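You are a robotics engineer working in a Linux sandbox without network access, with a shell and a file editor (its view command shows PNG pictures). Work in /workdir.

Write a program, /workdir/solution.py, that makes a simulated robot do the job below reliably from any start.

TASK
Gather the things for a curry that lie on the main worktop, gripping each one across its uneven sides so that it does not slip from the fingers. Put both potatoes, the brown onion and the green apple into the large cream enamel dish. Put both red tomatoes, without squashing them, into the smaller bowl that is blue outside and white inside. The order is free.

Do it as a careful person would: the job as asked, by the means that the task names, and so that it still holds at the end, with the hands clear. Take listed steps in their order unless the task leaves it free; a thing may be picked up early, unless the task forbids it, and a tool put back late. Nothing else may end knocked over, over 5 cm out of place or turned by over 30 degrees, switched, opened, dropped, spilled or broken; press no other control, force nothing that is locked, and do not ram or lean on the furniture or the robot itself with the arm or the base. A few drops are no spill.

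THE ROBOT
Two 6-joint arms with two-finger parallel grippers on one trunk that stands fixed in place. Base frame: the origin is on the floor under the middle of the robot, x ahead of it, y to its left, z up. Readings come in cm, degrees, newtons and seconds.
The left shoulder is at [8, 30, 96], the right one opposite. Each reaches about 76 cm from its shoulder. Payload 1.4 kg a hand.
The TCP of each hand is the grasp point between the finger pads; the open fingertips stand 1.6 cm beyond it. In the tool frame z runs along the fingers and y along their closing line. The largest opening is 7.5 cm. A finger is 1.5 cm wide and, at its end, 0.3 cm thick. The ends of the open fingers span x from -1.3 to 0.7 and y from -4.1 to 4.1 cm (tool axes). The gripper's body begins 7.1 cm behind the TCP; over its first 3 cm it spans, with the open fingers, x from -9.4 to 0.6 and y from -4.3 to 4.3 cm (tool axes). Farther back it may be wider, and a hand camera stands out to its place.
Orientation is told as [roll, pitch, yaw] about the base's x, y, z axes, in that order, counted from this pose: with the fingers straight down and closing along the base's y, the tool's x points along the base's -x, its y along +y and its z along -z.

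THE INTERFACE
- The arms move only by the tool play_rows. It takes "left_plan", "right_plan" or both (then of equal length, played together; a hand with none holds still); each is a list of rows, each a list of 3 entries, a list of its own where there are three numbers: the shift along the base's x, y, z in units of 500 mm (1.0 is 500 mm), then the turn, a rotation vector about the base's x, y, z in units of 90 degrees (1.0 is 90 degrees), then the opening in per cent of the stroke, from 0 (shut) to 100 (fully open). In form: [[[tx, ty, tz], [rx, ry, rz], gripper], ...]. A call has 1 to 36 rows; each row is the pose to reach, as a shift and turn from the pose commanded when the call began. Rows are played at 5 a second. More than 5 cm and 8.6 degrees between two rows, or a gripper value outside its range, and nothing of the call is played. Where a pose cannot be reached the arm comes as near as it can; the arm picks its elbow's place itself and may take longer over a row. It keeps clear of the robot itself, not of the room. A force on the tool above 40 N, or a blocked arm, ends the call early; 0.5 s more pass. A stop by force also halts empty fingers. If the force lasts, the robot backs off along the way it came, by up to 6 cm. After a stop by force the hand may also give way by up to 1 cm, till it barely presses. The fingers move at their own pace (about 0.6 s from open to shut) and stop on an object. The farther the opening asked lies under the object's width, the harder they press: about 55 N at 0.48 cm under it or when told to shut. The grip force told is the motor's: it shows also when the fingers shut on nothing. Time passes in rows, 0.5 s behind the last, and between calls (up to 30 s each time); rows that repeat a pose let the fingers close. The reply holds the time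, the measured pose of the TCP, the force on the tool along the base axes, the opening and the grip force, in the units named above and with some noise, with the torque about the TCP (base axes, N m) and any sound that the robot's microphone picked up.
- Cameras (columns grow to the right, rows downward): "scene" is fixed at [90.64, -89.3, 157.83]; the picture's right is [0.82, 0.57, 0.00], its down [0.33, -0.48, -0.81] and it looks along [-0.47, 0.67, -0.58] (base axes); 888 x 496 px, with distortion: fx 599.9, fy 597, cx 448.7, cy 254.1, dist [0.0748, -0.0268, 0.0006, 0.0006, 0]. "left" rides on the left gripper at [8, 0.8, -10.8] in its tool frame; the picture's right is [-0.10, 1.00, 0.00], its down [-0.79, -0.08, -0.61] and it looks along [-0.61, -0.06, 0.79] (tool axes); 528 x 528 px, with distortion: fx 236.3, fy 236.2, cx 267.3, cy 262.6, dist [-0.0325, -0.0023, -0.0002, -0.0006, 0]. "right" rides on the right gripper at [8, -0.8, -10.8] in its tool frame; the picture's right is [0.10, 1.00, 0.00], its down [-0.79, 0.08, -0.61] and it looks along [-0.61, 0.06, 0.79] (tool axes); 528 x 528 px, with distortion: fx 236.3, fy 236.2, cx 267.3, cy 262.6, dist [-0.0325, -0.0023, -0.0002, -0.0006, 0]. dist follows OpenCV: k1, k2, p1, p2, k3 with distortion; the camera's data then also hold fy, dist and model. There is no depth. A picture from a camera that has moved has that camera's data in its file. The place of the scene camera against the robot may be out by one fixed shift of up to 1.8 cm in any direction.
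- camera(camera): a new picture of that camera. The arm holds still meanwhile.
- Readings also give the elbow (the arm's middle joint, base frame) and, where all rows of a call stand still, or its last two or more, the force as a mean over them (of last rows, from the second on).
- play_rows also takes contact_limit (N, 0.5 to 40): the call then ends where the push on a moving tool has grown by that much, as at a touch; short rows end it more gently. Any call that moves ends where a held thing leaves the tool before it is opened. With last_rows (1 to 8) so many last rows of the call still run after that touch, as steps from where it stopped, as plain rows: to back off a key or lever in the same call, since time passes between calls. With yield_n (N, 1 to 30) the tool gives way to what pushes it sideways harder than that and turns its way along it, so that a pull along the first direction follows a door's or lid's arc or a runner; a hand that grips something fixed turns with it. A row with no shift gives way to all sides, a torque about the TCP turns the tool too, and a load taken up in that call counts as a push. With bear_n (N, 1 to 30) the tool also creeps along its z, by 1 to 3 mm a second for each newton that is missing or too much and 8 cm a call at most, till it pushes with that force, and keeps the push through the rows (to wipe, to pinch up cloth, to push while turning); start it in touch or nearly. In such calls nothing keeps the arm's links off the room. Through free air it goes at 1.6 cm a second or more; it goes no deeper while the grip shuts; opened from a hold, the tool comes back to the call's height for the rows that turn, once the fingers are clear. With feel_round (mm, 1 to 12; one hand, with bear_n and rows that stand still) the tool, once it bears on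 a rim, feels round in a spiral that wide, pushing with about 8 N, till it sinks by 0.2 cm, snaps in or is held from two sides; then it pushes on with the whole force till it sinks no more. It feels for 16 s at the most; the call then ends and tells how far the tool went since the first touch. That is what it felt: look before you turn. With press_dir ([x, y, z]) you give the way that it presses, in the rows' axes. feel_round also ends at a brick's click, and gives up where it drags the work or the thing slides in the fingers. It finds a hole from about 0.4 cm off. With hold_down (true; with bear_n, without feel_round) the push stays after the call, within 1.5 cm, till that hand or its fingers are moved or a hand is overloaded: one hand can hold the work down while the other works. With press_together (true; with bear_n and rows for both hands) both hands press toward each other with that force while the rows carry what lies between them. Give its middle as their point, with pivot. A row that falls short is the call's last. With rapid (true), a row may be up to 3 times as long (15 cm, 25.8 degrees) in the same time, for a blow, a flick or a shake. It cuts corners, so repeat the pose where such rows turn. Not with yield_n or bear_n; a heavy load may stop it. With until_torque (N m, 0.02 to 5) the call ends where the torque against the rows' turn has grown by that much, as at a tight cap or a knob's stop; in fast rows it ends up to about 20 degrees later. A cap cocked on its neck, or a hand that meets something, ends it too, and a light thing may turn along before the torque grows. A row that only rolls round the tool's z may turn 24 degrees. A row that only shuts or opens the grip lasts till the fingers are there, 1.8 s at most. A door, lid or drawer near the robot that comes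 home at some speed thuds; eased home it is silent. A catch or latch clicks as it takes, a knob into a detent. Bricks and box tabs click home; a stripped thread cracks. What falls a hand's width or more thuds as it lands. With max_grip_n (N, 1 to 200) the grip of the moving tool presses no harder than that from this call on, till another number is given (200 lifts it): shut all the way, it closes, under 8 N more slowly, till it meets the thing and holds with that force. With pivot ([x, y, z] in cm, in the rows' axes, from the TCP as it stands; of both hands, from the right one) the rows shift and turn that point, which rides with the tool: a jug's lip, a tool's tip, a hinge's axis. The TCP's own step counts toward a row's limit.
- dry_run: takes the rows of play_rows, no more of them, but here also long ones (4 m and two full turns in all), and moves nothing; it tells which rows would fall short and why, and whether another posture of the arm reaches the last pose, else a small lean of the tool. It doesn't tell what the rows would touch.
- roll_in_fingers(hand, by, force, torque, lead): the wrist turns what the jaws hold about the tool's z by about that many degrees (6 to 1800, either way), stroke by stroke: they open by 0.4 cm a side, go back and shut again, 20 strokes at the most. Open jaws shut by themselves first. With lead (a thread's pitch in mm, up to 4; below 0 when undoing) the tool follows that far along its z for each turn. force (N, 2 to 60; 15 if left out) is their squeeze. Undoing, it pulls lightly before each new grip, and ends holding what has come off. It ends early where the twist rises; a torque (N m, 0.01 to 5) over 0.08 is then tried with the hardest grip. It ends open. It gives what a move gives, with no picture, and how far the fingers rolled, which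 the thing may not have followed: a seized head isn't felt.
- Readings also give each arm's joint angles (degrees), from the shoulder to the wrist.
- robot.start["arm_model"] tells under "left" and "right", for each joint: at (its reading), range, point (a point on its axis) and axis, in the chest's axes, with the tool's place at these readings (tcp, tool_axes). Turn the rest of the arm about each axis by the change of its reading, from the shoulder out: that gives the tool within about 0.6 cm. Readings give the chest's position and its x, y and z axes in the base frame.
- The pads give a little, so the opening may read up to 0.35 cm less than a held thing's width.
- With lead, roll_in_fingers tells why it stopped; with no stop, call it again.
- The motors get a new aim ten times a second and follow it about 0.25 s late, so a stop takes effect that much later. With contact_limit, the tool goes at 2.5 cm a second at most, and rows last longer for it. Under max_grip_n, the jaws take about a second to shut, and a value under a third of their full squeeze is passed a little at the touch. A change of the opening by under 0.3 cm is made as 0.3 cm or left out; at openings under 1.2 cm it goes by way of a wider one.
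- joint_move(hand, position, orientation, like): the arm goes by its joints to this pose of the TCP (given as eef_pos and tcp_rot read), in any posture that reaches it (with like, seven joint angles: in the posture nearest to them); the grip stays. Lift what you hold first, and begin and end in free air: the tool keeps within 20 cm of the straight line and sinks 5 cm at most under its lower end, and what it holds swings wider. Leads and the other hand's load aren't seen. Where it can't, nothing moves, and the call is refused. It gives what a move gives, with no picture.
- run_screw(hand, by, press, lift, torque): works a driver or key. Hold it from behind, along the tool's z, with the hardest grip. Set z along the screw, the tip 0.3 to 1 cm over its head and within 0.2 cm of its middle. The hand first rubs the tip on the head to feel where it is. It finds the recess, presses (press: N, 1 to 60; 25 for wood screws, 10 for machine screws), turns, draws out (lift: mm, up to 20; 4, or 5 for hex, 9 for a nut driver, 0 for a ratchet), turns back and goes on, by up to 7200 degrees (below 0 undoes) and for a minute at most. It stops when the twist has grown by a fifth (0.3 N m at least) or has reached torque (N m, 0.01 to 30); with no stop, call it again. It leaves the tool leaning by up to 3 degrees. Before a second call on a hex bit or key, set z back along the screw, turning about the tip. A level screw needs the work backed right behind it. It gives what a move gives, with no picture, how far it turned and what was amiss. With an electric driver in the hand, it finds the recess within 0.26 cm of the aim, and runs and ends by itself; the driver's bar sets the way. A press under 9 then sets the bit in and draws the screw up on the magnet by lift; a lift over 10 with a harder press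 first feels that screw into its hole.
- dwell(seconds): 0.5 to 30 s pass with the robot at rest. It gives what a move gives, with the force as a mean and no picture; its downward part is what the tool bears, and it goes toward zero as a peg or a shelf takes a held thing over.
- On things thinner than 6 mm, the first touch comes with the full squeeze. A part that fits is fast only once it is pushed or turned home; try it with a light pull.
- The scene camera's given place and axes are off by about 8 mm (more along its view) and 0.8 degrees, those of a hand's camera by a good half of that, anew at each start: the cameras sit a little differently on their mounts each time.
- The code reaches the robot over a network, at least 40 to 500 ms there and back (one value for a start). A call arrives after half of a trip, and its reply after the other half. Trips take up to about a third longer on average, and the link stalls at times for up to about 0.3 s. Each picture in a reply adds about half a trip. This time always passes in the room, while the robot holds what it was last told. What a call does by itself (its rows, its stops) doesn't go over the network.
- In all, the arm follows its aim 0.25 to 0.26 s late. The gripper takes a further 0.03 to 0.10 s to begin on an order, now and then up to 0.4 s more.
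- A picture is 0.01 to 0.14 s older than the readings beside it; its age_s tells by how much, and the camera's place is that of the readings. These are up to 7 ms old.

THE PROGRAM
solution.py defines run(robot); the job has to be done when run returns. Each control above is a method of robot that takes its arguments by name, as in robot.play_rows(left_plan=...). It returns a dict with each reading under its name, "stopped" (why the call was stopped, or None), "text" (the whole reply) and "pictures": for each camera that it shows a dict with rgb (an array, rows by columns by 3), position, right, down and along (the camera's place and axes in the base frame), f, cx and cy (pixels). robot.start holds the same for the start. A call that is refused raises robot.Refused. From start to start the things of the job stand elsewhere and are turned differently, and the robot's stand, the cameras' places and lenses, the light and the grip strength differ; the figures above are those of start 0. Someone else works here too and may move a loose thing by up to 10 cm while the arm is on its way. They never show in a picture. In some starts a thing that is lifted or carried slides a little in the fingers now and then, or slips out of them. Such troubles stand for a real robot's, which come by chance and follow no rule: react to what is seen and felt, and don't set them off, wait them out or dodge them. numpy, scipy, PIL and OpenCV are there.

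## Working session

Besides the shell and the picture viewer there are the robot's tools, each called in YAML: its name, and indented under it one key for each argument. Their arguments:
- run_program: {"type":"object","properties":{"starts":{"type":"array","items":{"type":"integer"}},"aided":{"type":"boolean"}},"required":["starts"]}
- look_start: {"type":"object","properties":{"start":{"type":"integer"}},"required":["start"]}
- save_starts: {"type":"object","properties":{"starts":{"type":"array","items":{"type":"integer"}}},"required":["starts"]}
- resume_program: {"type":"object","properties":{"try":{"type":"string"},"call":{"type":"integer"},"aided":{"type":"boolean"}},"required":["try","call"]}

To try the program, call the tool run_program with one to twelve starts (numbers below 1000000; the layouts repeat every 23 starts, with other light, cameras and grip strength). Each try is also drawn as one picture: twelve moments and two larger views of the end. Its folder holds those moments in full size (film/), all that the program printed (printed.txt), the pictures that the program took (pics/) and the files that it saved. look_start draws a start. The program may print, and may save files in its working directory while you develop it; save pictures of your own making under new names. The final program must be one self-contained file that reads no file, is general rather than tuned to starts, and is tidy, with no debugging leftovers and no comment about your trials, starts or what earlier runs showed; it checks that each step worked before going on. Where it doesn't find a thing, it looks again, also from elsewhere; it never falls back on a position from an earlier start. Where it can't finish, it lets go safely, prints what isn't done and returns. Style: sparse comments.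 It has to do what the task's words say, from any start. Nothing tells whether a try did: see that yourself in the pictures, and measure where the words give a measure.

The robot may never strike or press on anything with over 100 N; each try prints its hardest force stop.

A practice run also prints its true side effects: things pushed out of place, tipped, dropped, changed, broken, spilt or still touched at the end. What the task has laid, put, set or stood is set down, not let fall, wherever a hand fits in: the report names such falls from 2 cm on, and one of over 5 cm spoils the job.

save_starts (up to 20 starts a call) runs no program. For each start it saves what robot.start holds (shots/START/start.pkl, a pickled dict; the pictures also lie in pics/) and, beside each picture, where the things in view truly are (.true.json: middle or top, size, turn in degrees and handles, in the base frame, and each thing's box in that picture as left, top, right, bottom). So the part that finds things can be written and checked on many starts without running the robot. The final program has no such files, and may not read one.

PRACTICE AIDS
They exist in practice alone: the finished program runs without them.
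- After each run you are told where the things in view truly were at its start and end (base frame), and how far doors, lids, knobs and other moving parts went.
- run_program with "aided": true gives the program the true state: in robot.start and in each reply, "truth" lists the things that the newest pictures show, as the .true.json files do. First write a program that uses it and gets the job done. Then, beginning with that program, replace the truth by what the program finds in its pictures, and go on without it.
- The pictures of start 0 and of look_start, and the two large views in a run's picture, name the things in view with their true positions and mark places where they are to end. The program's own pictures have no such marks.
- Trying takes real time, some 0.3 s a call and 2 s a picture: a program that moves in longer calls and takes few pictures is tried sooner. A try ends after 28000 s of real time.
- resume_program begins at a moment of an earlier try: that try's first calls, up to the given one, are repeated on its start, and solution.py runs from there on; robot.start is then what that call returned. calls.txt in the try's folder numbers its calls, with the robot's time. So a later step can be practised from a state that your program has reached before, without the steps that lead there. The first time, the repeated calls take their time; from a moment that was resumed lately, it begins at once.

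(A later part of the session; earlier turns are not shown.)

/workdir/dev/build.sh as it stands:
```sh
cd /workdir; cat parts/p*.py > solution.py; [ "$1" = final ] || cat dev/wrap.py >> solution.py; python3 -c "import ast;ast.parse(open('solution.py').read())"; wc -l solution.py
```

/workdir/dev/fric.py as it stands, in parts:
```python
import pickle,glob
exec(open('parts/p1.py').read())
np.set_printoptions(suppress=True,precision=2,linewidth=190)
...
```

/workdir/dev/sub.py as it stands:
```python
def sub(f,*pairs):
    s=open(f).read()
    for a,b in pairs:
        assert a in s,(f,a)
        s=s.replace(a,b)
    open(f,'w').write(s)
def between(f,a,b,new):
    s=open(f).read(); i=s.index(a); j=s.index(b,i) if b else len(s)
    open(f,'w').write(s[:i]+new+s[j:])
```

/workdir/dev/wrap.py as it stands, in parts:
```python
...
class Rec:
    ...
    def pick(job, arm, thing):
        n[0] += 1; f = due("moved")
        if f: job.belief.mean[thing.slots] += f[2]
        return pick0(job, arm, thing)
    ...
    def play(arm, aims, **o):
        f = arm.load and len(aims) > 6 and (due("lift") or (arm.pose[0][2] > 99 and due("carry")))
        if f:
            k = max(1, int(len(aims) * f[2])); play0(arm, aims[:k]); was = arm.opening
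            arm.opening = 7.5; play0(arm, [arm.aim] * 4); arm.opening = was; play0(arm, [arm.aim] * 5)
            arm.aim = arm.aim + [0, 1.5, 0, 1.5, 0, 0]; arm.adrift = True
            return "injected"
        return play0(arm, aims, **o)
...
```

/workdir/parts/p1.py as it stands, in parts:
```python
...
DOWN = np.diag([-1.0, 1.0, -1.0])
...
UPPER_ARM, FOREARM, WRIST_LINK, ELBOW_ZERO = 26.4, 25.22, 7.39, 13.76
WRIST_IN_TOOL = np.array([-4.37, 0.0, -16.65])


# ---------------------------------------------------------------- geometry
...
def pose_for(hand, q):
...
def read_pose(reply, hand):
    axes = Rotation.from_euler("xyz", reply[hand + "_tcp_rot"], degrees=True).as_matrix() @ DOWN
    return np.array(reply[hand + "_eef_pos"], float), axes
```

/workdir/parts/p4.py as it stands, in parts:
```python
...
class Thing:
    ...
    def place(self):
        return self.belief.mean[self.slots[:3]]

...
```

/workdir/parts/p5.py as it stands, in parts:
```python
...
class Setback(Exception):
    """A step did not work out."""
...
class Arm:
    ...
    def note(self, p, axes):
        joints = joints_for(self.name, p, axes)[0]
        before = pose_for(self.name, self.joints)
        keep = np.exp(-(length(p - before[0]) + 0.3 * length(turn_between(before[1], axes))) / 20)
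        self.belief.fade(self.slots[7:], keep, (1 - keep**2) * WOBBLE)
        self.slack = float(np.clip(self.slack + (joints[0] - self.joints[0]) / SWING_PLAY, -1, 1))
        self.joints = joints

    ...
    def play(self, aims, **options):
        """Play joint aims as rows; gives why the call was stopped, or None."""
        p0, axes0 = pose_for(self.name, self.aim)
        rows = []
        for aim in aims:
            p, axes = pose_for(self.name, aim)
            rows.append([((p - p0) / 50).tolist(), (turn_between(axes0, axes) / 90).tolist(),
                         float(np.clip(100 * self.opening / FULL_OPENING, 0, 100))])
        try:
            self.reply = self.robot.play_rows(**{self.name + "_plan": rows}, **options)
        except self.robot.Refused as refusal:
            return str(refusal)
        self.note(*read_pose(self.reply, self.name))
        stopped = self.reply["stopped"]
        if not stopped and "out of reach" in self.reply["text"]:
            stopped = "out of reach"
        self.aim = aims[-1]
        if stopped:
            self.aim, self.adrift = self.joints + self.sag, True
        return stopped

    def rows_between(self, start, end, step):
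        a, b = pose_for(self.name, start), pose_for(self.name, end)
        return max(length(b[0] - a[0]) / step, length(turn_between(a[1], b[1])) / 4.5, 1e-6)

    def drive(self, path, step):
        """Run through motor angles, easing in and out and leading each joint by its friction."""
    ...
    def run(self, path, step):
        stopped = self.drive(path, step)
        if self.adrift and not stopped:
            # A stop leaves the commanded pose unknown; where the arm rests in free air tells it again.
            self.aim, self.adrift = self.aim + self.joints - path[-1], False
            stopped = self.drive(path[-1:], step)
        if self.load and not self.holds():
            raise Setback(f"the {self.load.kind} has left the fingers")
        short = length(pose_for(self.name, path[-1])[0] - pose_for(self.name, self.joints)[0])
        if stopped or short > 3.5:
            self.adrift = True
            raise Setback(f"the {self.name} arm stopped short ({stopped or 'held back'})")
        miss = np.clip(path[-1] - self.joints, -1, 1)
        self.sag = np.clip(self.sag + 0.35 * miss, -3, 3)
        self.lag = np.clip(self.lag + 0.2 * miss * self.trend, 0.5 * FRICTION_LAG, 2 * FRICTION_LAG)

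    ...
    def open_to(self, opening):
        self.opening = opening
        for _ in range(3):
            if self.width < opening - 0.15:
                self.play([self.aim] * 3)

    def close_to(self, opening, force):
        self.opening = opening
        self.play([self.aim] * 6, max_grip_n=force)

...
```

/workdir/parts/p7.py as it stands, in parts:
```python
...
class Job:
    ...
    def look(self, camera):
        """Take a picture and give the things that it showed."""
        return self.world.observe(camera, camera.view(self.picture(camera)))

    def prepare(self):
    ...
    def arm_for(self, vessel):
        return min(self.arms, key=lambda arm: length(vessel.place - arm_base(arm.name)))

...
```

```bash
cd /workdir && grep -n "w 5.57" runs/010_start23/trace.txt | head; tail -42 runs/010_start23/trace.txt | cut -c1-170; cat dev/grip.py; for r in runs/009* runs/010*; do echo $r; python3 dev/rel.py $r | cut -c1-170; done
```

```text
326:270   t445 l n3 at [61.33  9.35 94.77] w 5.57 15.7 F [-1.7, -0.3, 1.1] 
PLAN left tomato c9.9 tilt56 slope-18 q456 [22.  8. 27.] span49.9 h11.0 p[72.68 18.34 93.15] c[ 0.01 -0.    0.97]
241   t403 l n8 at [72.61 19.68 98.1 ] w 7.47 0.1 F [-5.0, 0.4, -1.5] 
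242 look left to[73.4 18.4 92.6] 
243   t405 l n3 at [72.37 19.49 97.53] w 7.47 0.1 F [9.0, -0.9, 0.7] 
244   t406 l n3 at [72.32 19.65 98.13] w 7.47 0.1 F [4.8, -1.5, 0.4] 
245   t408 l n5 at [72.7  18.95 96.05] w 7.47 0.2 F [-0.7, 0.9, 1.2] 
246   t409 l n3 at [72.56 19.19 95.21] w 7.47 0.1 F [5.0, -1.9, 0.1] 
247   t410 l n3 at [72.47 19.03 95.6 ] w 7.47 0.1 F [2.5, -0.5, -2.0] 
248 look left to[73.4 18.3 92.6] 
249   t412 l n5 at [72.77 18.23 93.6 ] w 7.47 0.1 F [-8.2, 2.6, -0.8] 
250   t414 l n3 at [72.52 18.44 92.71] w 7.47 0.1 F [-6.5, 3.1, -1.2] 
251   t415 l n3 at [72.87 18.34 93.76] w 7.47 0.1 F [-2.2, 1.0, -1.3] 
252 look left to[73.4 18.4 92.6] 
253   t416 l n3 at [72.73 18.35 93.11] w 7.47 0.1 F [4.9, -0.8, 1.6] 
254   t419 l n6 at [72.65 18.33 92.79] w 5.93 2.8 F [1.2, -0.2, 1.4] 
255   t421 l n6 at [72.65 18.33 92.79] w 5.93 3.7 F [1.2, -0.1, -1.6] 
256   t423 l n6 at [72.65 18.33 92.79] w 5.93 3.2 F [0.4, -0.5, 0.1] 
257   t426 l n11 at [ 71.96  19.66 103.55] w 5.93 3.3 F [6.3, -1.2, -0.1] 
258 look left  LOAD [-0.09 -0.    0.9 ]
PLAN left bowl c2.7 tilt42 slope2 q456 [ 40.  -9. -13.] span48.9 h8.5 p[61.87 10.04 94.87] load at [-2.16  1.97 94.26]
259   t431 l n14 at [ 61.62  10.07 102.6 ] w 5.93 3.0 F [7.9, -2.9, 2.2] 
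260 look scene to[67.5  6.9 93.6] di[ 67.  -25.3  97.5] bo[64.7  7.7 95.5] 
261 look left to[67.4  7.1 93.7] ap[ 63.4 -28.4  94.4] bo[64.7  7.7 95.5] LOAD [-0.11  0.    0.89]
PLAN left bowl c3.1 tilt42 slope-1 q456 [39. -8. -7.] span48.7 h8.0 p[61.29  9.23 95.07] load at [-2.85  1.15 94.48]
262   t434 l n7 at [61.06  9.43 98.05] w 5.93 2.7 F [-2.2, 0.4, -0.6] 
263 look scene ap[ 63.5 -28.3  94.4] to[68.2  7.2 93.3] di[ 67.  -25.3  97.5] bo[64.7  7.8 95.5] 
264   t436 l n3 at [60.92  9.52 97.53] w 5.93 2.8 F [-6.8, 2.4, -3.5] 
265   t438 l n4 at [60.98  9.45 97.41] w 5.93 3.1 F [-12.9, 5.1, -6.0] 
266   t439 l n4 at [61.2   9.48 98.03] w 5.93 3.0 F [8.6, -1.7, 1.8] 
267   t440 l n3 at [61.41  9.21 97.5 ] w 5.93 3.3 F [-5.7, 2.5, -2.2] 
268   t442 l n4 at [61.31  9.27 96.23] w 5.93 3.0 F [0.9, 0.6, -0.2] 
269   t443 l n4 at [61.21  9.31 95.06] w 5.93 3.3 F [-8.1, 3.1, -3.5] 
270   t445 l n3 at [61.33  9.35 94.77] w 5.57 15.7 F [-1.7, -0.3, 1.1] 
271 look left  LOAD [-0.11  0.    0.89]
272   t447 l n3 at [61.34  9.34 94.91] w 6.59 0.4 F [-3.1, 1.1, -1.2] 
273   t450 l n8 at [ 61.47   9.34 102.34] w 6.59 0.1 F [-1.2, -0.3, -2.8] 
274   t451 l n3 at [ 61.46   9.33 102.38] w 7.49 0.0 F [3.3, -0.7, -0.8] 
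275   t457 l n26 at [ 58.98  13.15 110.34] w 7.49 0.0 F [3.6, -0.9, 0.4] 
276 look left to[68.2  6.9 93.2] to[61.7  8.3 93.9] bo[64.7  7.8 95.5] 
277 look scene ap[ 63.5 -28.3  94.4] di[ 67.  -25.2  97.5] 
278   t463 l n21 at [ 36.8   29.88 112.18] w 7.49 0.0 F [2.4, -0.4, 2.8] 
279 look scene ap[ 63.5 -28.3  94.4] to[67.9  6.8 93.4] to[61.7  8.3 94.1] po[ 70.5 -27.9  92.8]-9 po[ 69.6 -22.1  94.5]-11 di[ 67.  -25.2  97.5] bo[64.7  7.8 95.5] 
import sys,pickle
for d in sys.argv[2:]:
    L=pickle.load(open(d+'/log.pkl','rb'));on=False;s=d[5:]
    for i,(n,k,o) in enumerate(L):
        if n!='play_rows': continue
        h='left' if 'left_plan' in k else 'right'
        if h!=sys.argv[1]: continue
        if 'max_grip_n' in k and not on: on=True;s+=f'\n   #{i}'
        elif on and k[h+'_plan'][-1][2]>last: on=False
        last=k[h+'_plan'][-1][2]
        if on: s+=f" {o[h+'_width']}/{o[h+'_grip_force']}"
    print(s)
runs/009_start14
runs/009_start14
  po g37 c3.3 tilt37 slope32 plan [ 2.2  3.4 94. ] lag [ 0.1 -0.1  0.4] err [-0.3  0.2  0.3] end [ 2.1  4.1 93.2] fall 1.5
  po g0 c1.2 tilt46 slope-13 plan [ 2.7 -2.5 93.8] lag [-0.1 -0.1  0.2] err [-0.2 -0.1  0.1] end [ 2.8 -3.  93.2] fall 0.8
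  on g28 c0.7 tilt32 slope10 plan [-3.4  2.  93.5] lag [-0.1 -0.2 -0.1] err [0.1 0.1 0.1] end [-3.2  2.2 93.1] fall 0.5
  ap g39 c4.1 tilt36 slope-18 plan [-3.1 -4.7 95.3] lag [-0.  -0.  -0.2] err [ 0.2 -0.1  0.2] end [-3.2 -4.4 94.7] fall 0.6
  to g20 c4.0 tilt43 slope5 plan [ 1.7 -0.7 93.8] lag [-0.2  0.  -0.2] err [ 0.1 -0.1  0.3] end [ 1.9 -0.9 93.2] fall 0.7
  to g20 c5.4 tilt36 slope3 plan [-2.5  1.9 94.9] lag [-0.3  0.1 -0. ] err [-0.  -0.  -0.1] end [-2.8  2.1 94.6] fall 0.2
runs/009_start19
runs/009_start19
  po g6 c1.6 tilt49 slope-15 plan [ 2.1 -3.  93.7] lag [0.3 0.2 0.5] err [ 0.1 -0.7 -0.2] end [ 3.1 -3.1 93.1] fall 1.0
  po g3 c2.7 tilt53 slope19 plan [ 1.2  2.5 93.8] lag [-0.   0.1  0.7] err [ 0.  -0.1 -0. ] end [ 2.1  3.1 93.7] fall 0.8
  on g23 c2.4 tilt46 slope18 plan [-3.9  2.3 94.1] lag [ 0.  -0.1  0.1] err [-0.1 -0.5 -0. ] end [-3.8  1.5 93.4] fall 0.8
  ap g45 c5.5 tilt52 slope-23 plan [-2.  -4.8 95.5] lag [-0.1  0.   0.8] err [ 0.2 -0.1  0.1] end [-3.2 -4.2 94.6] fall 1.8
  to g16 c2.0 tilt50 slope-3 plan [ 1.9 -0.7 93.6] lag [ 0.4 -0.3 -0. ] err [ 0.2 -0.1  0.4] end [ 2.8 -1.2 93.6] fall 0.3
  to g25 c5.1 tilt40 slope7 plan [-1.8  1.9 94.8] lag [-0.   0.1  0.6] err [0.4 0.  0.2] end [-2.   2.  94.2] fall 1.4
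runs/009_start20
runs/009_start20
  po g30 c1.1 tilt41 slope15 plan [-1.4  4.  93. ] lag [ 0.  -0.1  0.2] err [ 0.4 -0.   0.2] end [ 0.   3.8 93. ] fall 0.5
  po g4 c2.0 tilt49 slope-21 plan [ 3.9 -2.  93.8] lag [ 0.1 -0.1  0.3] err [-0.1 -0.   0.2] end [ 5.1 -1.  93.4] fall 0.9
  on g34 c0.9 tilt37 slope-15 plan [-0.7 -4.2 93.8] lag [-0.1 -0.1  0.1] err [-0.  -0.2  0.2] end [-0.8 -4.5 93.3] fall 0.8
  ap g32 c5.0 tilt39 slope11 plan [-4.8  1.2 95.5] lag [ 0.  -0.2  1.2] err [ 0.1 -0.   0.2] end [-5.1  0.3 94.9] fall 2.0
  to g8 c4.0 tilt51 slope3 plan [ 1.5 -1.1 93.8] lag [-0.  -0.   0.2] err [-0.   0.1  0. ] end [ 2.  -1.6 93.4] fall 0.6
  to g21 c4.9 tilt39 slope6 plan [-2.1  1.6 94.8] lag [0.1 0.3 0.6] err [0.4 0.1 0.2] end [-2.6  1.6 94.2] fall 1.4
runs/009_start21
runs/009_start21
  po g52 c9.5 tilt52 slope-19 plan [ 1.2 -3.5 93.8] lag [ 0.1 -0.   0.2] err [ 0.1 -0.4 -0.2] end [ 1.4 -3.7 93. ] fall 0.8
  po g30 c8.0 tilt54 slope-26 plan [ 1.   1.1 94.5] lag [-0.1  0.1  0.2] err [-0.2 -0.3  0.1] end [ 1.7  1.5 93.2] fall 1.5
  on g31 c3.5 tilt50 slope26 plan [-2.2  5.  94.6] lag [-0.1  0.3 -0. ] err [ 0.2 -0.2  0.1] end [-1.2  4.9 93.4] fall 1.3
  ap g38 c7.1 tilt54 slope-9 plan [-3.1 -1.6 95.8] lag [-0.   0.2  0.8] err [ 0.2 -0.   0.1] end [-4.1 -1.  94.4] fall 2.2
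  to g25 c6.2 tilt57 slope-14 plan [-0.1 -3.7 94.6] lag [0.3 0.4 0.6] err [0.3 0.2 0.5] end [ 1.4 -2.1 93.4] fall 2.3
  to g48 c7.6 tilt52 slope1 plan [-2.5  1.2 95.3] lag [ 0.  -0.1  0.8] err [-0.  -0.   0.4] end [-2.5  2.1 94.3] fall 2.2
runs/009_start22
runs/009_start22
  po g32 c4.9 tilt53 slope-16 plan [ 1.2 -3.6 93.6] lag [-0.2  0.   0.1] err [-0.1 -0.5 -0.3] end [ 0.7 -3.8 92.9] fall 0.5
  po g2 c7.7 tilt57 slope31 plan [ 2.2  4.1 94.3] lag [0.  0.1 0.3] err [-0. -0.  0.] end [ 3.7  2.9 93.2] fall 1.4
  on g34 c2.2 tilt49 slope19 plan [-2.   3.2 94.1] lag [-0.  -0.2  0.5] err [-0.3 -0.3  0.1] end [-2.7  3.5 93.6] fall 1.1
  ap g38 c10.0 tilt57 slope-23 plan [-4.4 -3.5 96. ] lag [0.1 0.2 0.8] err [ 0.2 -0.1  0.2] end [-4.9 -1.4 94.7] fall 2.2
  to g17 c6.4 tilt58 slope-23 plan [-0.3 -3.6 94.5] lag [0.4 0.5 0.9] err [0.2 0.2 0.2] end [ 1.3 -2.5 93.5] fall 2.1
  to g21 c8.4 tilt48 slope-1 plan [-2.7  0.9 95.3] lag [0.1 0.  0.2] err [-0.2  0.1  0.3] end [-1.   2.7 94. ] fall 1.8
runs/009_start32
runs/009_start32
  po g46 c4.7 tilt46 slope-0 plan [-1.3 -0.6 93. ] lag [-0.1  0.1  0.3] err [-0.  -0.1 -0.4] end [-1.5 -0.6 92.7] fall 0.2
  po g51 c12.0 tilt53 slope-5 plan [ 2.  -3.5 94.8] lag [ 0.3 -0.3  0.2] err [ 0.7  0.1 -0. ] end [ 3.1 -3.4 93.2] fall 1.8
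  on g35 c15.5 tilt41 slope11 plan [-5.6  1.7 95.9] lag [ 0.  -0.2  0.6] err [-0.2  0.1  0.1] end [-5.6  2.5 94.8] fall 1.8
  ap g57 c4.7 tilt57 slope9 plan [ 0.6  4.1 95.2] lag [0.3 0.3 1.1] err [0.2 0.1 0.1] end [ 2.3  5.  95. ] fall 1.4
  to g26 c2.9 tilt44 slope-1 plan [ 2.  -0.3 93.7] lag [ 0.  -0.1  0.1] err [ 0.3 -0.1  0.1] end [ 2.1 -0.2 93.3] fall 0.6
  to g0 c4.8 tilt35 slope0 plan [-2.8  0.8 94.7] lag [ 0.  -0.1  0.7] err [-0.   0.3  0.1] end [-3.2  0.9 94.5] fall 1.1
runs/009_start35
runs/009_start35
  po g51 c5.7 tilt48 slope-6 plan [-1.1 -1.2 93.2] lag [-0.3  0.1 -0.4] err [0.1 0.1 0.3] end [-1.4 -1.3 92.7] fall 0.5
  po g25 c10.4 tilt46 slope24 plan [-2.5  4.5 94.2] lag [0.1 0.  0. ] err [-0.1 -0.  -0. ] end [-1.3  4.6 93.2] fall 0.9
  on g31 c13.6 tilt44 slope5 plan [-4.7  0.4 95.7] lag [ 0.1 -0.   0.6] err [-0.2 -0.2  0.1] end [-6.2 -0.4 94.6] fall 1.8
  ap g45 c11.8 tilt58 slope-9 plan [ 1.8 -4.3 96.5] lag [-0.1 -0.   0.4] err [ 0.1 -0.1  0.3] end [ 3.6 -4.6 95.2] fall 1.9
  to g27 c7.6 tilt61 slope7 plan [ 2.4  0.4 94.2] lag [ 0. -0. -0.] err [ 0.2 -0.2  0.3] end [ 2.8 -0.4 93.5] fall 1.0
  to g37 c8.7 tilt53 slope0 plan [-2.3  0.5 95.2] lag [ 0.2 -0.   1. ] err [ 0.  -0.1  0.2] end [-3.   0.9 94.3] fall 2.1
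runs/009_start39
runs/009_start39
  po g38 c7.1 tilt58 slope-28 plan [ 2.7 -4.5 93.9] lag [0.1 0.1 0.2] err [0.3 0.1 0. ] end [ 3.1 -3.5 93.1] fall 1.0
  po g28 c5.9 tilt60 slope30 plan [ 0.8  5.3 94.1] lag [ 0.1 -0.1  0. ] err [-0.2 -0.2 -0.4] end [ 1.6  5.  93.2] fall 0.5
  on g27 c5.5 tilt54 slope10 plan [-1.8  1.1 94.5] lag [ 0.  -0.1  0.4] err [-0.4 -0.2 -0. ] end [-2.7  0.2 93.4] fall 1.4
  ap g49 c11.9 tilt54 slope-25 plan [-2.  -5.8 96.4] lag [ 0.  -0.   0.5] err [ 0.3 -0.1  0.2] end [-2.  -5.5 95. ] fall 2.1
  to g27 c5.0 tilt59 slope4 plan [ 2.9 -0.5 94.2] lag [-0.2 -0.1 -0.2] err [0.2 0.  0.4] end [ 2.9 -0.8 93.6] fall 0.8
  to g37 c7.0 tilt49 slope3 plan [-1.9  1.1 95.2] lag [ 0.1 -0.   1. ] err [ 0.  -0.1  0.4] end [-2.7  1.1 94.2] fall 2.3
runs/010_start23
runs/010_start23
  po g27 c0.7 tilt46 slope-15 plan [ 2.  -3.8 93.2] lag [ 0.4 -0.1  0.3] err [0.3 0.1 0.2] end [ 2.9 -3.2 93.1] fall 0.7
  po g37 c1.6 tilt53 slope22 plan [ 2.9  3.6 93.5] lag [ 0.3  0.1 -0.1] err [ 0.5 -0.5  0.1] end [ 3.8  3.3 93.2] fall 0.4
  on g34 c5.2 tilt38 slope14 plan [-3.7  2.9 94.6] lag [ 0.3  0.1 -0. ] err [-1.1 -0.1 -0.8] end [-3.3  3.5 93. ] fall 0.8
  ap g31 c5.2 tilt36 slope-15 plan [-3.4 -4.2 95.5] lag [ 0.1 -0.2  0.5] err [0.2 0.1 0.2] end [-3.4 -2.9 94.2] fall 2.0
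  to g4 c3.7 tilt53 slope3 plan [ 1.7 -0.7 94. ] lag [ 0.2 -0.  -0.2] err [-0.1  0.   0.1] end [ 2.7 -0.8 93.5] fall 0.3
  to g56 c3.1 tilt42 slope-1 plan [-2.9  1.1 94.5] lag [ 0.   0.1 -0.3] err [ 0.  -0.2  0.2] end [-3.   0.7 94.2] fall 0.2
runs/010_start24
runs/010_start24
runs/010_start26
runs/010_start26
  po g42 c2.4 tilt46 slope-15 plan [ 1.5 -4.  93.3] lag [ 0.2 -0.1  0. ] err [ 0.2  0.  -0.1] end [ 2.  -4.1 93.1] fall 0.2
  po g2 c5.0 tilt55 slope42 plan [ 3.1  1.8 94.3] lag [ 0.2 -0.1  0. ] err [-1.4 -5.8 -1.1] end [ 1.8 -4.1 93.1] fall 0.2
  on g33 c1.6 tilt40 slope21 plan [-3.3  3.8 94.3] lag [-0.1  0.3 -0.5] err [-0.3 -0.   0.3] end [-3.1  3.9 93.5] fall 0.6
  ap g28 c3.0 tilt37 slope-1 plan [-4.7 -2.2 94.9] lag [ 0.1 -0.1  1.4] err [ 1.   0.1 -0.6] end [-4.3 -2.3 94.1] fall 1.6
  to g9 c0.8 tilt55 slope0 plan [ 2.4  0.1 93.7] lag [ 0.1 -0.1  1.4] err [-6.1 -2.2  0.6] end [ 2.2  0.6 93.3] fall 2.4
  to g22 c5.1 tilt33 slope-1 plan [-3.4 -0.1 94.7] lag [ 0.1 -0.1 -0.2] err [-0.   0.1  0.2] end [-3.3  0.  94.7] fall 0.0Traceback (most recent call last):
  File "/workdir/dev/rel.py", line 24, in <module>
    end=min([pos(t) for t in T if t['name']==kind] or [np.zeros(3)],key=lambda p:np.linalg.norm(p-held))
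  File "/workdir/dev/rel.py", line 24, in <lambda>
    end=min([pos(t) for t in T if t['name']==kind] or [np.zeros(3)],key=lambda p:np.linalg.norm(p-held))
                                                                                                  ^^^^
NameError: name 'held' is not defined. Did you mean: 'help'?
```

```bash
cd /workdir && python3 - <<'E'
exec(open('dev/sub.py').read())
sub('parts/p5.py',
("""        stopped = self.drive(path, step)
        if self.adrift and not stopped:
            # A stop leaves the commanded pose unknown; where the arm rests in free air tells it again.
            self.aim, self.adrift = self.aim + self.joints - path[-1], False
            stopped = self.drive(path[-1:], step)
""","""        if self.adrift:
            self.anchor()
        stopped = self.drive(path, step)
"""),
("""            self.adrift = True
            raise Setback(f"the {self.name} arm stopped""","""            raise Setback(f"the {self.name} arm stopped"""),
("""    def rows_between(self""","""    def anchor(self):
        \"\"\"Rows count from the commanded pose, which a stop leaves unknown; a joint move on the spot sets it.\"\"\"
        aim = np.clip(self.aim, *JOINT_RANGE)
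        p, axes = pose_for(self.name, aim)
        angles = Rotation.from_matrix(axes @ DOWN).as_euler("xyz", degrees=True)
        with contextlib.suppress(self.robot.Refused):
            self.reply = self.robot.joint_move(hand=self.name, position=p.tolist(), orientation=angles.tolist(),
                                               like=self.reply[self.name + "_joint angles"])
            self.take_reply(aim)

    def take_reply(self, aim):
        self.note(*read_pose(self.reply, self.name))
        stopped = self.reply["stopped"] or ("out of reach" if "out of reach" in self.reply["text"] else None)
        self.aim, self.adrift = (self.joints + self.sag, True) if stopped else (aim, False)
        return stopped

    def rows_between(self"""),
("""        self.note(*read_pose(self.reply, self.name))
        stopped = self.reply["stopped"]
        if not stopped and "out of reach" in self.reply["text"]:
            stopped = "out of reach"
        self.aim = aims[-1]
        if stopped:
            self.aim, self.adrift = self.joints + self.sag, True
        return stopped
""","""        return self.take_reply(aims[-1])
"""),
)
sub('parts/p1.py',("WRIST_IN_TOOL = np.array([-4.37, 0.0, -16.65])\n","WRIST_IN_TOOL = np.array([-4.37, 0.0, -16.65])\nJOINT_RANGE = np.array([[-145, -85, 20, -85, -85, -115], [145, 115, 172, 85, 85, 115]])\n"))
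E
grep -n "adrift" parts/*
```

```text
parts/p5.py:59:        self.opening, self.adrift = FULL_OPENING, False
parts/p5.py:152:        self.aim, self.adrift = (self.joints + self.sag, True) if stopped else (aim, False)
parts/p5.py:188:        if self.adrift:
```

```bash
cd /workdir && python3 - <<'E'
exec(open('dev/sub.py').read())
sub('parts/p5.py',
("""            self.take_reply(aim)
""","""            self.adrift = False
            self.take_reply(aim)
"""),
("""        self.aim, self.adrift = (self.joints + self.sag, True) if stopped else (aim, False)
""","""        self.aim = aim
        if stopped:
            self.aim, self.adrift = self.joints + self.sag, True
"""))
E
sh dev/build.sh; python3 - <<'E'
import pickle
K={round(pickle.load(open(f'shots/{s}/start.pkl','rb'))['pictures']['scene']['position'][0],1):f for s,f in ((0,12),(1,20),(2,45))}
open('solution.py','a').write(f'''
def _work(self):
    force = {K}[round(self.robot.start["pictures"]["scene"]["position"][0], 1)]
    self.prepare()
    t = min(self.world.produce[4:], key=lambda t: t.place[0]); arm = self.arm_for(t); t.tries = 1
    self.pick(arm, t)
    for f in np.linspace(5, force, 5):
        arm.close_to(0, float(f)); print(f, arm.width, arm.squeeze, [l for l in arm.reply["text"].split("\\n") if not l.startswith(("left", "right", "chest", "time"))])
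    self.look(arm)
Job.work = _work
''')
E
```

```text
1431 solution.py
```

run_program:
  starts: [0,1,2]
  aided: true

```text
start 0: the program ran to its end; ended at 86 s after 57 calls; force stops 0; side effects: none; picture: runs/012_start0/film.png
truly, at the start (base frame, cm): potato middle [49.9, -34.2, 91.8], turned -64.0 degrees; enamel dish middle [66.4, -26.0, 93.8], turned 90.0 degrees; onion middle [49.0, -16.6, 92.8], turned -9.0 degrees; potato middle [50.2, -55.0, 91.8], turned -7.0 degrees; apple middle [48.1, -7.8, 92.8], turned 90.0 degrees; tomato middle [48.7, 3.7, 92.4]; porridge bowl middle [64.5, 7.0, 92.9], turned 90.0 degrees; tomato middle [65.0, 19.7, 92.4]; worktop top drawer middle [74.7, 24.2, 78.8], slid to 0.0 (shut 0.0, open 54.0); sponge middle [78.0, 48.0, 91.6]; worktop third drawer middle [74.7, 24.2, 64.8], slid to 0.0 (shut 0.0, open 54.0); orange half middle [78.5, 7.5, 93.0], turned 90.0 degrees
truly, at the end (base frame, cm): potato middle [49.9, -34.2, 91.8], turned -64.0 degrees; enamel dish middle [66.4, -26.0, 93.8], turned 90.0 degrees; onion middle [49.0, -16.6, 92.8], turned -9.0 degrees; potato middle [50.2, -55.0, 91.8], turned -7.0 degrees; apple middle [48.1, -7.8, 92.8], turned 90.0 degrees; tomato middle [48.6, 3.7, 92.4]; porridge bowl middle [64.5, 7.0, 92.9], turned 90.0 degrees; tomato middle [65.0, 19.7, 92.4]
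truly, parts that move: worktop top drawer slides from 0 (shut) to 540 (open) mm: 0 at the start, 0 to 0 on the way, 0 at the end; worktop third drawer slides from 0 (shut) to 540 (open) mm: 0 at the start, 0 to 0 on the way, 0 at the end
5.0 5.83 5.4 []
6.75 5.83 5.8 []
8.5 5.83 5.5 []
10.25 5.69 9.8 []
12.0 5.69 9.3 []
Not done: the potato is not in the dish.
Not done: the potato is not in the dish.
Not done: the onion is not in the dish.
Not done: the apple is not in the dish.
Not done: the tomato is not in the bowl.
Not done: the tomato is not in the bowl.

start 1: the program ran to its end; ended at 91 s after 57 calls; force stops 0; side effects: none; picture: runs/012_start1/film.png
truly, at the start (base frame, cm): potato middle [49.2, -37.2, 91.8], turned 84.0 degrees; enamel dish middle [66.4, -21.0, 93.8], turned 90.0 degrees; onion middle [50.1, -18.8, 92.8], turned -13.0 degrees; potato middle [49.2, -54.4, 91.8], turned 119.0 degrees; apple middle [49.9, 4.5, 92.8], turned 179.0 degrees; tomato middle [49.2, 17.3, 92.4]; porridge bowl middle [62.9, 11.4, 92.9], turned -88.0 degrees; tomato middle [66.1, 32.6, 92.4]; worktop top drawer middle [74.7, 29.2, 78.8], slid to 0.0 (shut 0.0, open 54.0); worktop third drawer middle [74.7, 29.2, 64.8], slid to 0.0 (shut 0.0, open 54.0); orange half middle [78.5, 12.5, 93.0], turned 90.0 degrees; plate cupboard right door middle [49.8, -55.5, 49.2], turned to 0.0 degrees (shut 0.0, open 100.0); plastic board middle [78.5, 8.2, 90.6], turned 90.0 degrees; sponge middle [78.0, 53.0, 91.6]
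truly, at the end (base frame, cm): potato middle [49.2, -37.2, 91.8], turned 84.0 degrees; enamel dish middle [66.4, -21.0, 93.8], turned 90.0 degrees; onion middle [50.1, -18.8, 92.8], turned -13.0 degrees; potato middle [49.2, -54.4, 91.8], turned 119.0 degrees; apple middle [49.9, 4.5, 92.8], turned 179.0 degrees; tomato middle [49.2, 17.5, 92.4]; porridge bowl middle [62.9, 11.4, 92.9], turned -88.0 degrees; tomato middle [66.1, 32.6, 92.4]
truly, parts that move: worktop top drawer slides from 0 (shut) to 540 (open) mm: 0 at the start, 0 to 0 on the way, 0 at the end; worktop third drawer slides from 0 (shut) to 540 (open) mm: 0 at the start, 0 to 0 on the way, 0 at the end; plate cupboard right door turns from 0 (shut) to 100 (open) degrees: 0 at the start, 0 to 0 on the way, 0 at the end; filter tap turns from 0 (shut) to 60 (open) degrees: -0 at the start, -0 to -0 on the way, -0 at the end
5.0 5.85 5.3 []
8.75 5.85 5.8 []
12.5 5.71 8.7 []
16.25 5.57 13.3 []
20.0 5.49 16.6 []
Not done: the potato is not in the dish.
Not done: the potato is not in the dish.
Not done: the onion is not in the dish.
Not done: the apple is not in the dish.
Not done: the tomato is not in the bowl.
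Not done: the tomato is not in the bowl.

start 2: the program ran to its end; ended at 83 s after 57 calls; force stops 0; side effects: none; picture: runs/012_start2/film.png
truly, at the start (base frame, cm): potato middle [50.1, -30.6, 91.8], turned 94.0 degrees; enamel dish middle [66.4, -21.0, 93.8], turned 90.0 degrees; onion middle [51.8, -7.6, 92.8], turned -91.0 degrees; potato middle [59.6, -44.8, 91.8], turned 160.0 degrees; apple middle [60.6, -2.0, 92.8], turned -72.0 degrees; tomato middle [50.0, 22.3, 92.4]; porridge bowl middle [62.7, 12.6, 92.9], turned 177.0 degrees; tomato middle [51.9, 40.3, 92.4]; plate cupboard right door middle [49.8, -55.5, 49.2], turned to 0.0 degrees (shut 0.0, open 100.0)
truly, at the end (base frame, cm): potato middle [50.1, -30.6, 91.8], turned 94.0 degrees; enamel dish middle [66.4, -21.0, 93.8], turned 90.0 degrees; onion middle [51.8, -7.6, 92.8], turned -91.0 degrees; potato middle [59.6, -44.8, 91.8], turned 160.0 degrees; apple middle [60.6, -2.0, 92.8], turned -72.0 degrees; tomato middle [50.0, 22.2, 92.4]; porridge bowl middle [62.7, 12.6, 92.9], turned 177.0 degrees; tomato middle [51.9, 40.3, 92.4]
truly, parts that move: plate cupboard right door turns from 0 (shut) to 100 (open) degrees: 0 at the start, 0 to 0 on the way, 0 at the end; worktop top drawer slides from 0 (shut) to 540 (open) mm: 0 at the start, 0 to 0 on the way, 0 at the end; filter tap turns from 0 (shut) to 60 (open) degrees: -0 at the start, -0 to -0 on the way, -0 at the end; worktop third drawer slides from 0 (shut) to 540 (open) mm: 0 at the start, 0 to 0 on the way, 0 at the end
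5.0 5.89 6.8 []
15.0 5.75 10.0 []
25.0 5.4 22.6 []
35.0 5.24 28.4 []
45.0 5.05 37.6 []
Not done: the potato is not in the dish.
Not done: the potato is not in the dish.
Not done: the onion is not in the dish.
Not done: the apple is not in the dish.
Not done: the tomato is not in the bowl.
Not done: the tomato is not in the bowl.
```

```bash
cd /workdir && cat > dev/tom.py <<'E'
import sys,pickle
for d in sys.argv[1:]:
    L=pickle.load(open(d+'/log.pkl','rb'));on=None;s=d[5:]
    for i,(n,k,o) in enumerate(L):
        if n!='play_rows': continue
        h='left' if 'left_plan' in k else 'right'
        if on and h!=on: continue
        g=k[h+'_plan'][-1][2]*.075
        if k.get('max_grip_n',99)<10 and not on: on=h;s+=f'\n  #{i}{h[0]}';last=None;w=None
        elif on and g>last: on=None
        if on:
            if g!=last: s+=f' [{g:.2f}]'
            if o[h+'_width']!=w: w=o[h+'_width']; s+=f' w{w}'
            s+=f" {o[h+'_grip_force']:.1f}"+('!' if o['stopped'] else ''); last=g
    print(s)
E
python3 dev/tom.py runs/008* runs/009* runs/010*
```

```text
008_start12
  #136l [5.76] w5.84 6.2 6.3 5.6 6.3 5.7
  #160l [5.76] w5.81 5.0 5.6 5.3 5.0 4.7
008_start13
  #132l [5.76] w5.86 6.4 5.9 6.3 5.7 6.5 6.0
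  #162l [5.76] w5.79 4.7 5.1 5.2 4.9 4.9 4.8 4.1 4.4 4.5
008_start14
  #250l [5.76] w5.89 6.3 6.3 6.3 6.1
  #277l [5.76] w5.99 4.8 4.1 4.4 4.3 3.9
008_start15
  #155l [5.76] w5.85 6.2 5.6 5.3 5.6
  #179l [5.76] w5.85 6.5 5.9 6.1 5.6 6.3
008_start16
  #142l [5.76] w5.84 6.1 6.0 5.9 5.9 6.3
  #169l [5.76] w5.84 5.2 5.1 5.3 5.3
008_start17
  #142l [5.76] w5.82 5.5 5.6 5.3 6.1 6.1
  #167l [5.76] w5.82 5.4 5.8 5.1 5.1 5.2
008_start18
  #110l [5.76] w6.07 3.4 3.7 3.5 2.9 3.3 3.3
  #163l [5.76] w6.03 4.3 4.0 3.9 4.1
008_start19
  #140l [5.76] w5.9 6.7 5.8 6.1 6.2
  #164l [5.76] w5.95 3.2 3.7 3.8 3.7 3.4
009_start14
  #161l [5.76] w5.87 6.2 6.6 6.4 6.1 6.2 5.8 5.8
  #189l [5.76] w6.03 3.7 4.0 4.2 3.7 4.3 3.9 3.3
009_start19
  #158l [5.76] w5.85 5.9 5.7 5.6 6.0 6.3 6.1 5.8 5.7 6.2 5.9
  #189l [5.76] w5.85 6.3 5.3 5.5 6.1 6.1 5.6 5.3
009_start20
  #156l [5.76] w5.83 5.7 5.4 5.6 5.9 6.2 6.0 5.8 6.0 5.7 5.7
  #189l [5.76] w5.87 6.6 w5.85 6.1 6.2 5.6 6.5 6.4 6.3
009_start21
  #167l [5.76] w5.89 6.2 6.8 w5.87 6.2 5.8 6.7 6.1 6.2 5.8
  #196l [5.76] w5.97 4.5 4.3 4.1 4.2 3.9 4.0 3.8 w5.99 4.6
009_start22
  #170l [5.76] w5.84 6.1 6.5 5.4 6.1 6.1 6.1 5.9 5.8 5.7
  #200l [5.76] w5.81 4.2 4.8 4.3 3.8 4.0 4.0 4.4 4.3
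009_start32
  #171l [5.76] w5.86 6.2 6.3 5.6 6.0 6.1 5.7 5.9
  #199l [5.76] w5.86 5.3 4.7 5.2 4.9 4.9 5.1 5.2
009_start35
  #164l [5.76] w5.82 6.1 5.3 6.0 5.9 5.3 5.7 6.1 5.6
  #194l [5.76] w5.95 3.4 3.3 3.8 3.4 3.8 3.3 2.7 3.0 3.3 3.0
009_start39
  #166l [5.76] w5.78 6.3! 6.9 6.5 6.6 6.4 6.9 7.0 6.7 6.0 6.8
  #198l [5.76] w5.78 8.9 8.7! 9.3 8.5 8.6 9.1 8.5 8.9 8.9 8.8 9.1 9.1 8.7 8.5 8.7
  #229l [5.76] w5.85 6.5 6.0 6.2 5.9 6.1 6.0 6.2 5.8 6.3
010_start23
  #195l [5.76] w5.85 6.0 [4.96] 6.2 6.5
  #215l [5.76] w5.78 5.1 [4.96] 4.1 4.4 4.4 4.2 4.2 4.1 3.9 4.0 3.8 4.2 4.2
  #254l [5.76] w5.93 2.8 [5.46] 3.7 [4.66] 3.2 3.3 3.0 2.7 2.8 3.1 3.0 3.3 3.0 3.3 w5.57 15.7
010_start24
  #240l [5.76] w5.86 5.3 [4.96] 5.3 5.3 4.9
  #297l [5.76] w5.86 5.0 [4.96] 5.7 5.4 5.6 5.4 5.1 5.5 5.3 5.9
010_start26
  #168l [5.76] w5.84 5.6 [4.96] 5.6 4.8 5.4
  #193l [5.76] w5.84 5.4 [4.96] 5.6 5.6 5.6 5.8 5.3 5.5 5.2 5.3 5.9 5.3
```

```bash
cd /workdir && ls runs/012_start2/film runs/012_start2/pics | head -60; tail -12 runs/012_start2/trace.txt | cut -c1-150; python3 - <<'E'
import pickle
L=pickle.load(open('/workdir/runs/012_start2/log.pkl','rb'))
for i in (0,-1):
    print([t for t in L[i][2]['truth'] if t['name']=='tomato'])
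E
```

```text
runs/012_start2/film:
00_0s.png
01_0s.png
02_13s.png
03_20s.png
04_30s.png
05_37s.png
06_47s.png
07_54s.png
08_65s.png
09_71s.png
10_83s.png
11_83s.png

runs/012_start2/pics:
000_left.json
000_left.png
000_right.json
000_right.png
000_scene.json
000_scene.png
001_scene.json
001_scene.png
005_left.json
005_left.png
007_left.json
007_left.png
012_left.json
012_left.png
015_left.json
015_left.png
017_left.json
017_left.png
021_right.json
021_right.png
024_right.json
024_right.png
026_right.json
026_right.png
028_right.json
028_right.png
031_right.json
031_right.png
033_scene.json
033_scene.png
034_left.json
034_left.png
036_left.json
036_left.png
038_left.json
038_left.png
041_left.json
041_left.png
051_left.json
051_left.png
46   t66 l n3 at [49.39 22.27 92.41] w 5.02 36.4 F [5.7, -1.6, 3.9] 
47   t68 l n3 at [49.35 22.17 92.4 ] w 5.02 36.4 F [4.8, -0.4, 3.5] 
48   t69 l n3 at [49.36 22.17 92.36] w 5.02 36.7 F [6.6, -1.1, 5.1] 
49   t70 l n3 at [49.36 22.17 92.36] w 5.02 36.0 F [0.1, -0.7, 2.4] 
50   t71 l n3 at [49.35 22.17 92.39] w 5.02 35.9 F [-5.4, 0.8, 0.1] 
51   t72 l n3 at [49.37 22.15 92.36] w 5.02 36.7 F [4.0, 0.0, 5.7] 
52   t74 l n3 at [49.37 22.2  92.34] w 5.02 36.7 F [-0.4, -0.7, 3.1] 
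53   t75 l n3 at [49.37 22.2  92.34] w 5.02 36.5 F [-0.1, 0.0, 2.4] 
54   t76 l n3 at [49.38 22.19 92.36] w 5.02 36.4 F [1.2, 0.4, 3.3] 
55   t77 l n3 at [49.38 22.19 92.12] w 7.51 0.1 F [1.0, 0.8, 0.4] 
56   t80 l n10 at [ 49.51  22.01 101.92] w 7.51 0.1 F [11.0, -1.1, 4.7] 
57   t83 l n10 at [ 37.14  30.16 111.98] w 7.51 0.1 F [3.0, -0.9, 2.3] 
[{'name': 'tomato', 'centre': [50.0, 22.3, 92.4], 'corners': [[46.9, 23.1, 92.1], [48.7, 19.4, 92.7], [52.8, 21.3, 92.2], [50.9, 25.3, 92.3]], 'top_z': 94.9}, {'name': 'tomato', 'centre': [51.9, 40.3, 92.4], 'corners': [[48.8, 40.4, 92.0], [51.7, 37.2, 92.1], [55.0, 40.3, 92.7], [52.1, 43.3, 92.6]], 'top_z': 94.9}]
[{'name': 'tomato', 'centre': [50.0, 22.2, 92.4], 'corners': [[47.7, 20.1, 92.3], [52.0, 20.0, 92.3], [52.2, 24.3, 92.4], [47.8, 24.4, 92.5]], 'top_z': 94.9}, {'name': 'tomato', 'centre': [51.9, 40.3, 92.4], 'corners': [[48.8, 40.4, 92.0], [51.7, 37.2, 92.1], [55.0, 40.3, 92.7], [52.1, 43.3, 92.6]], 'top_z': 94.9}]
```

View /workdir/runs/012_start2/film.png

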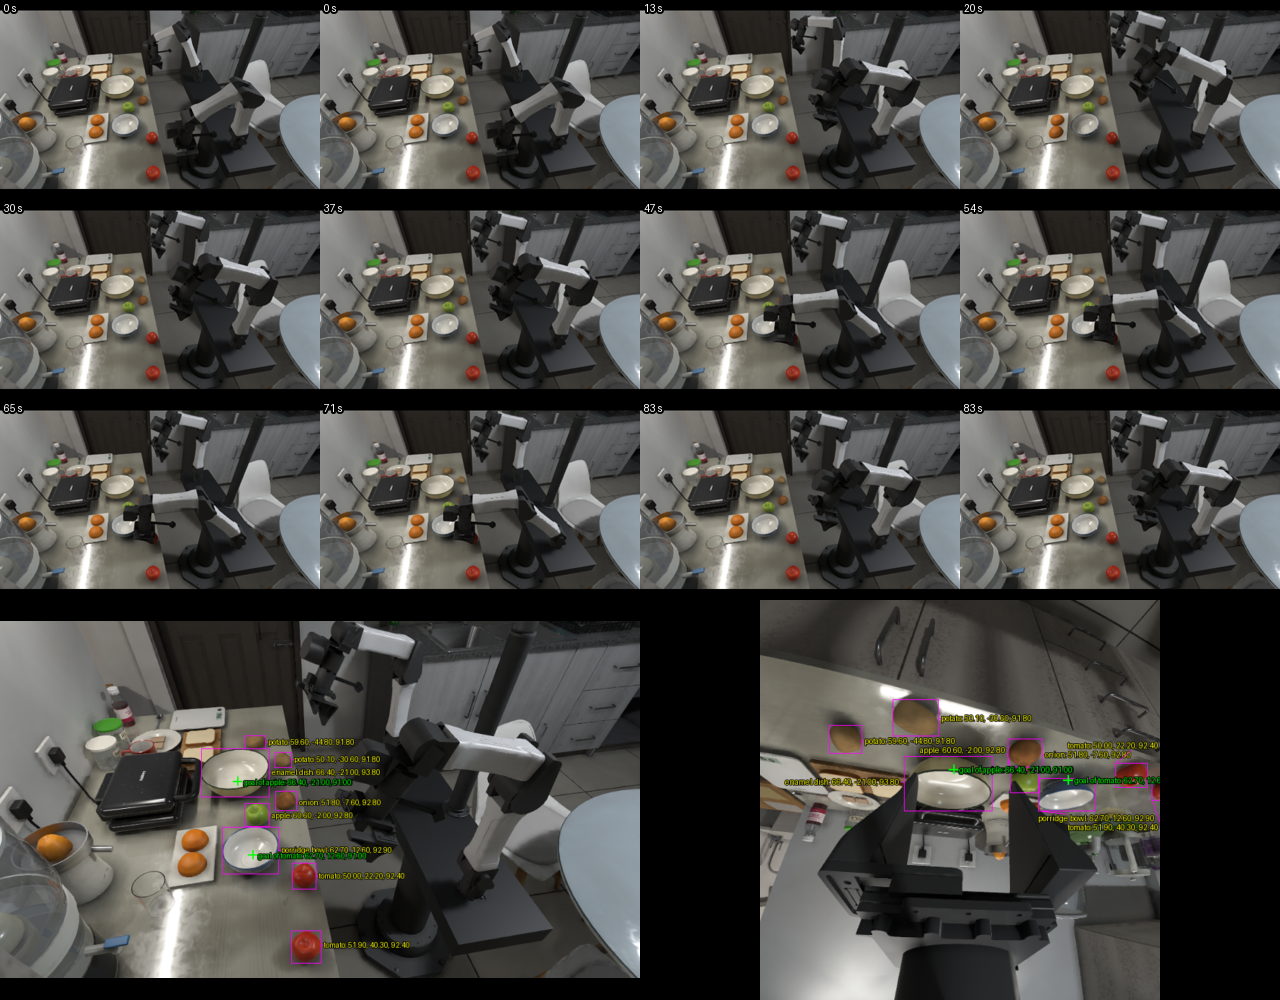

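```bash
cd /workdir && sh dev/build.sh; cat >> solution.py <<'E'

def _work(self):
    self.prepare()
    t = min(self.world.produce[4:], key=lambda t: t.place[0]); arm = self.arm_for(t); t.tries = 1
    arm.grip = lambda thing: None
    self.pick(arm, t)
    for opening, f in ((5.76, 2), (5.76, 3), (5.76, 4), (5.76, 5), (5.91, 5)):
        s = f"{opening} {f}:"
        for _ in range(3):
            arm.close_to(opening, f); s += f"  {arm.width}/{arm.squeeze}" + "!" * bool(arm.reply["stopped"])
            arm.play([arm.aim] * 5); s += f" {arm.width}/{arm.squeeze}" + "!" * bool(arm.reply["stopped"])
            arm.open_to(7.5)
        print(s)
Job.work = _work
Job.finish = lambda self: None
E
```

```text
1431 solution.py
```

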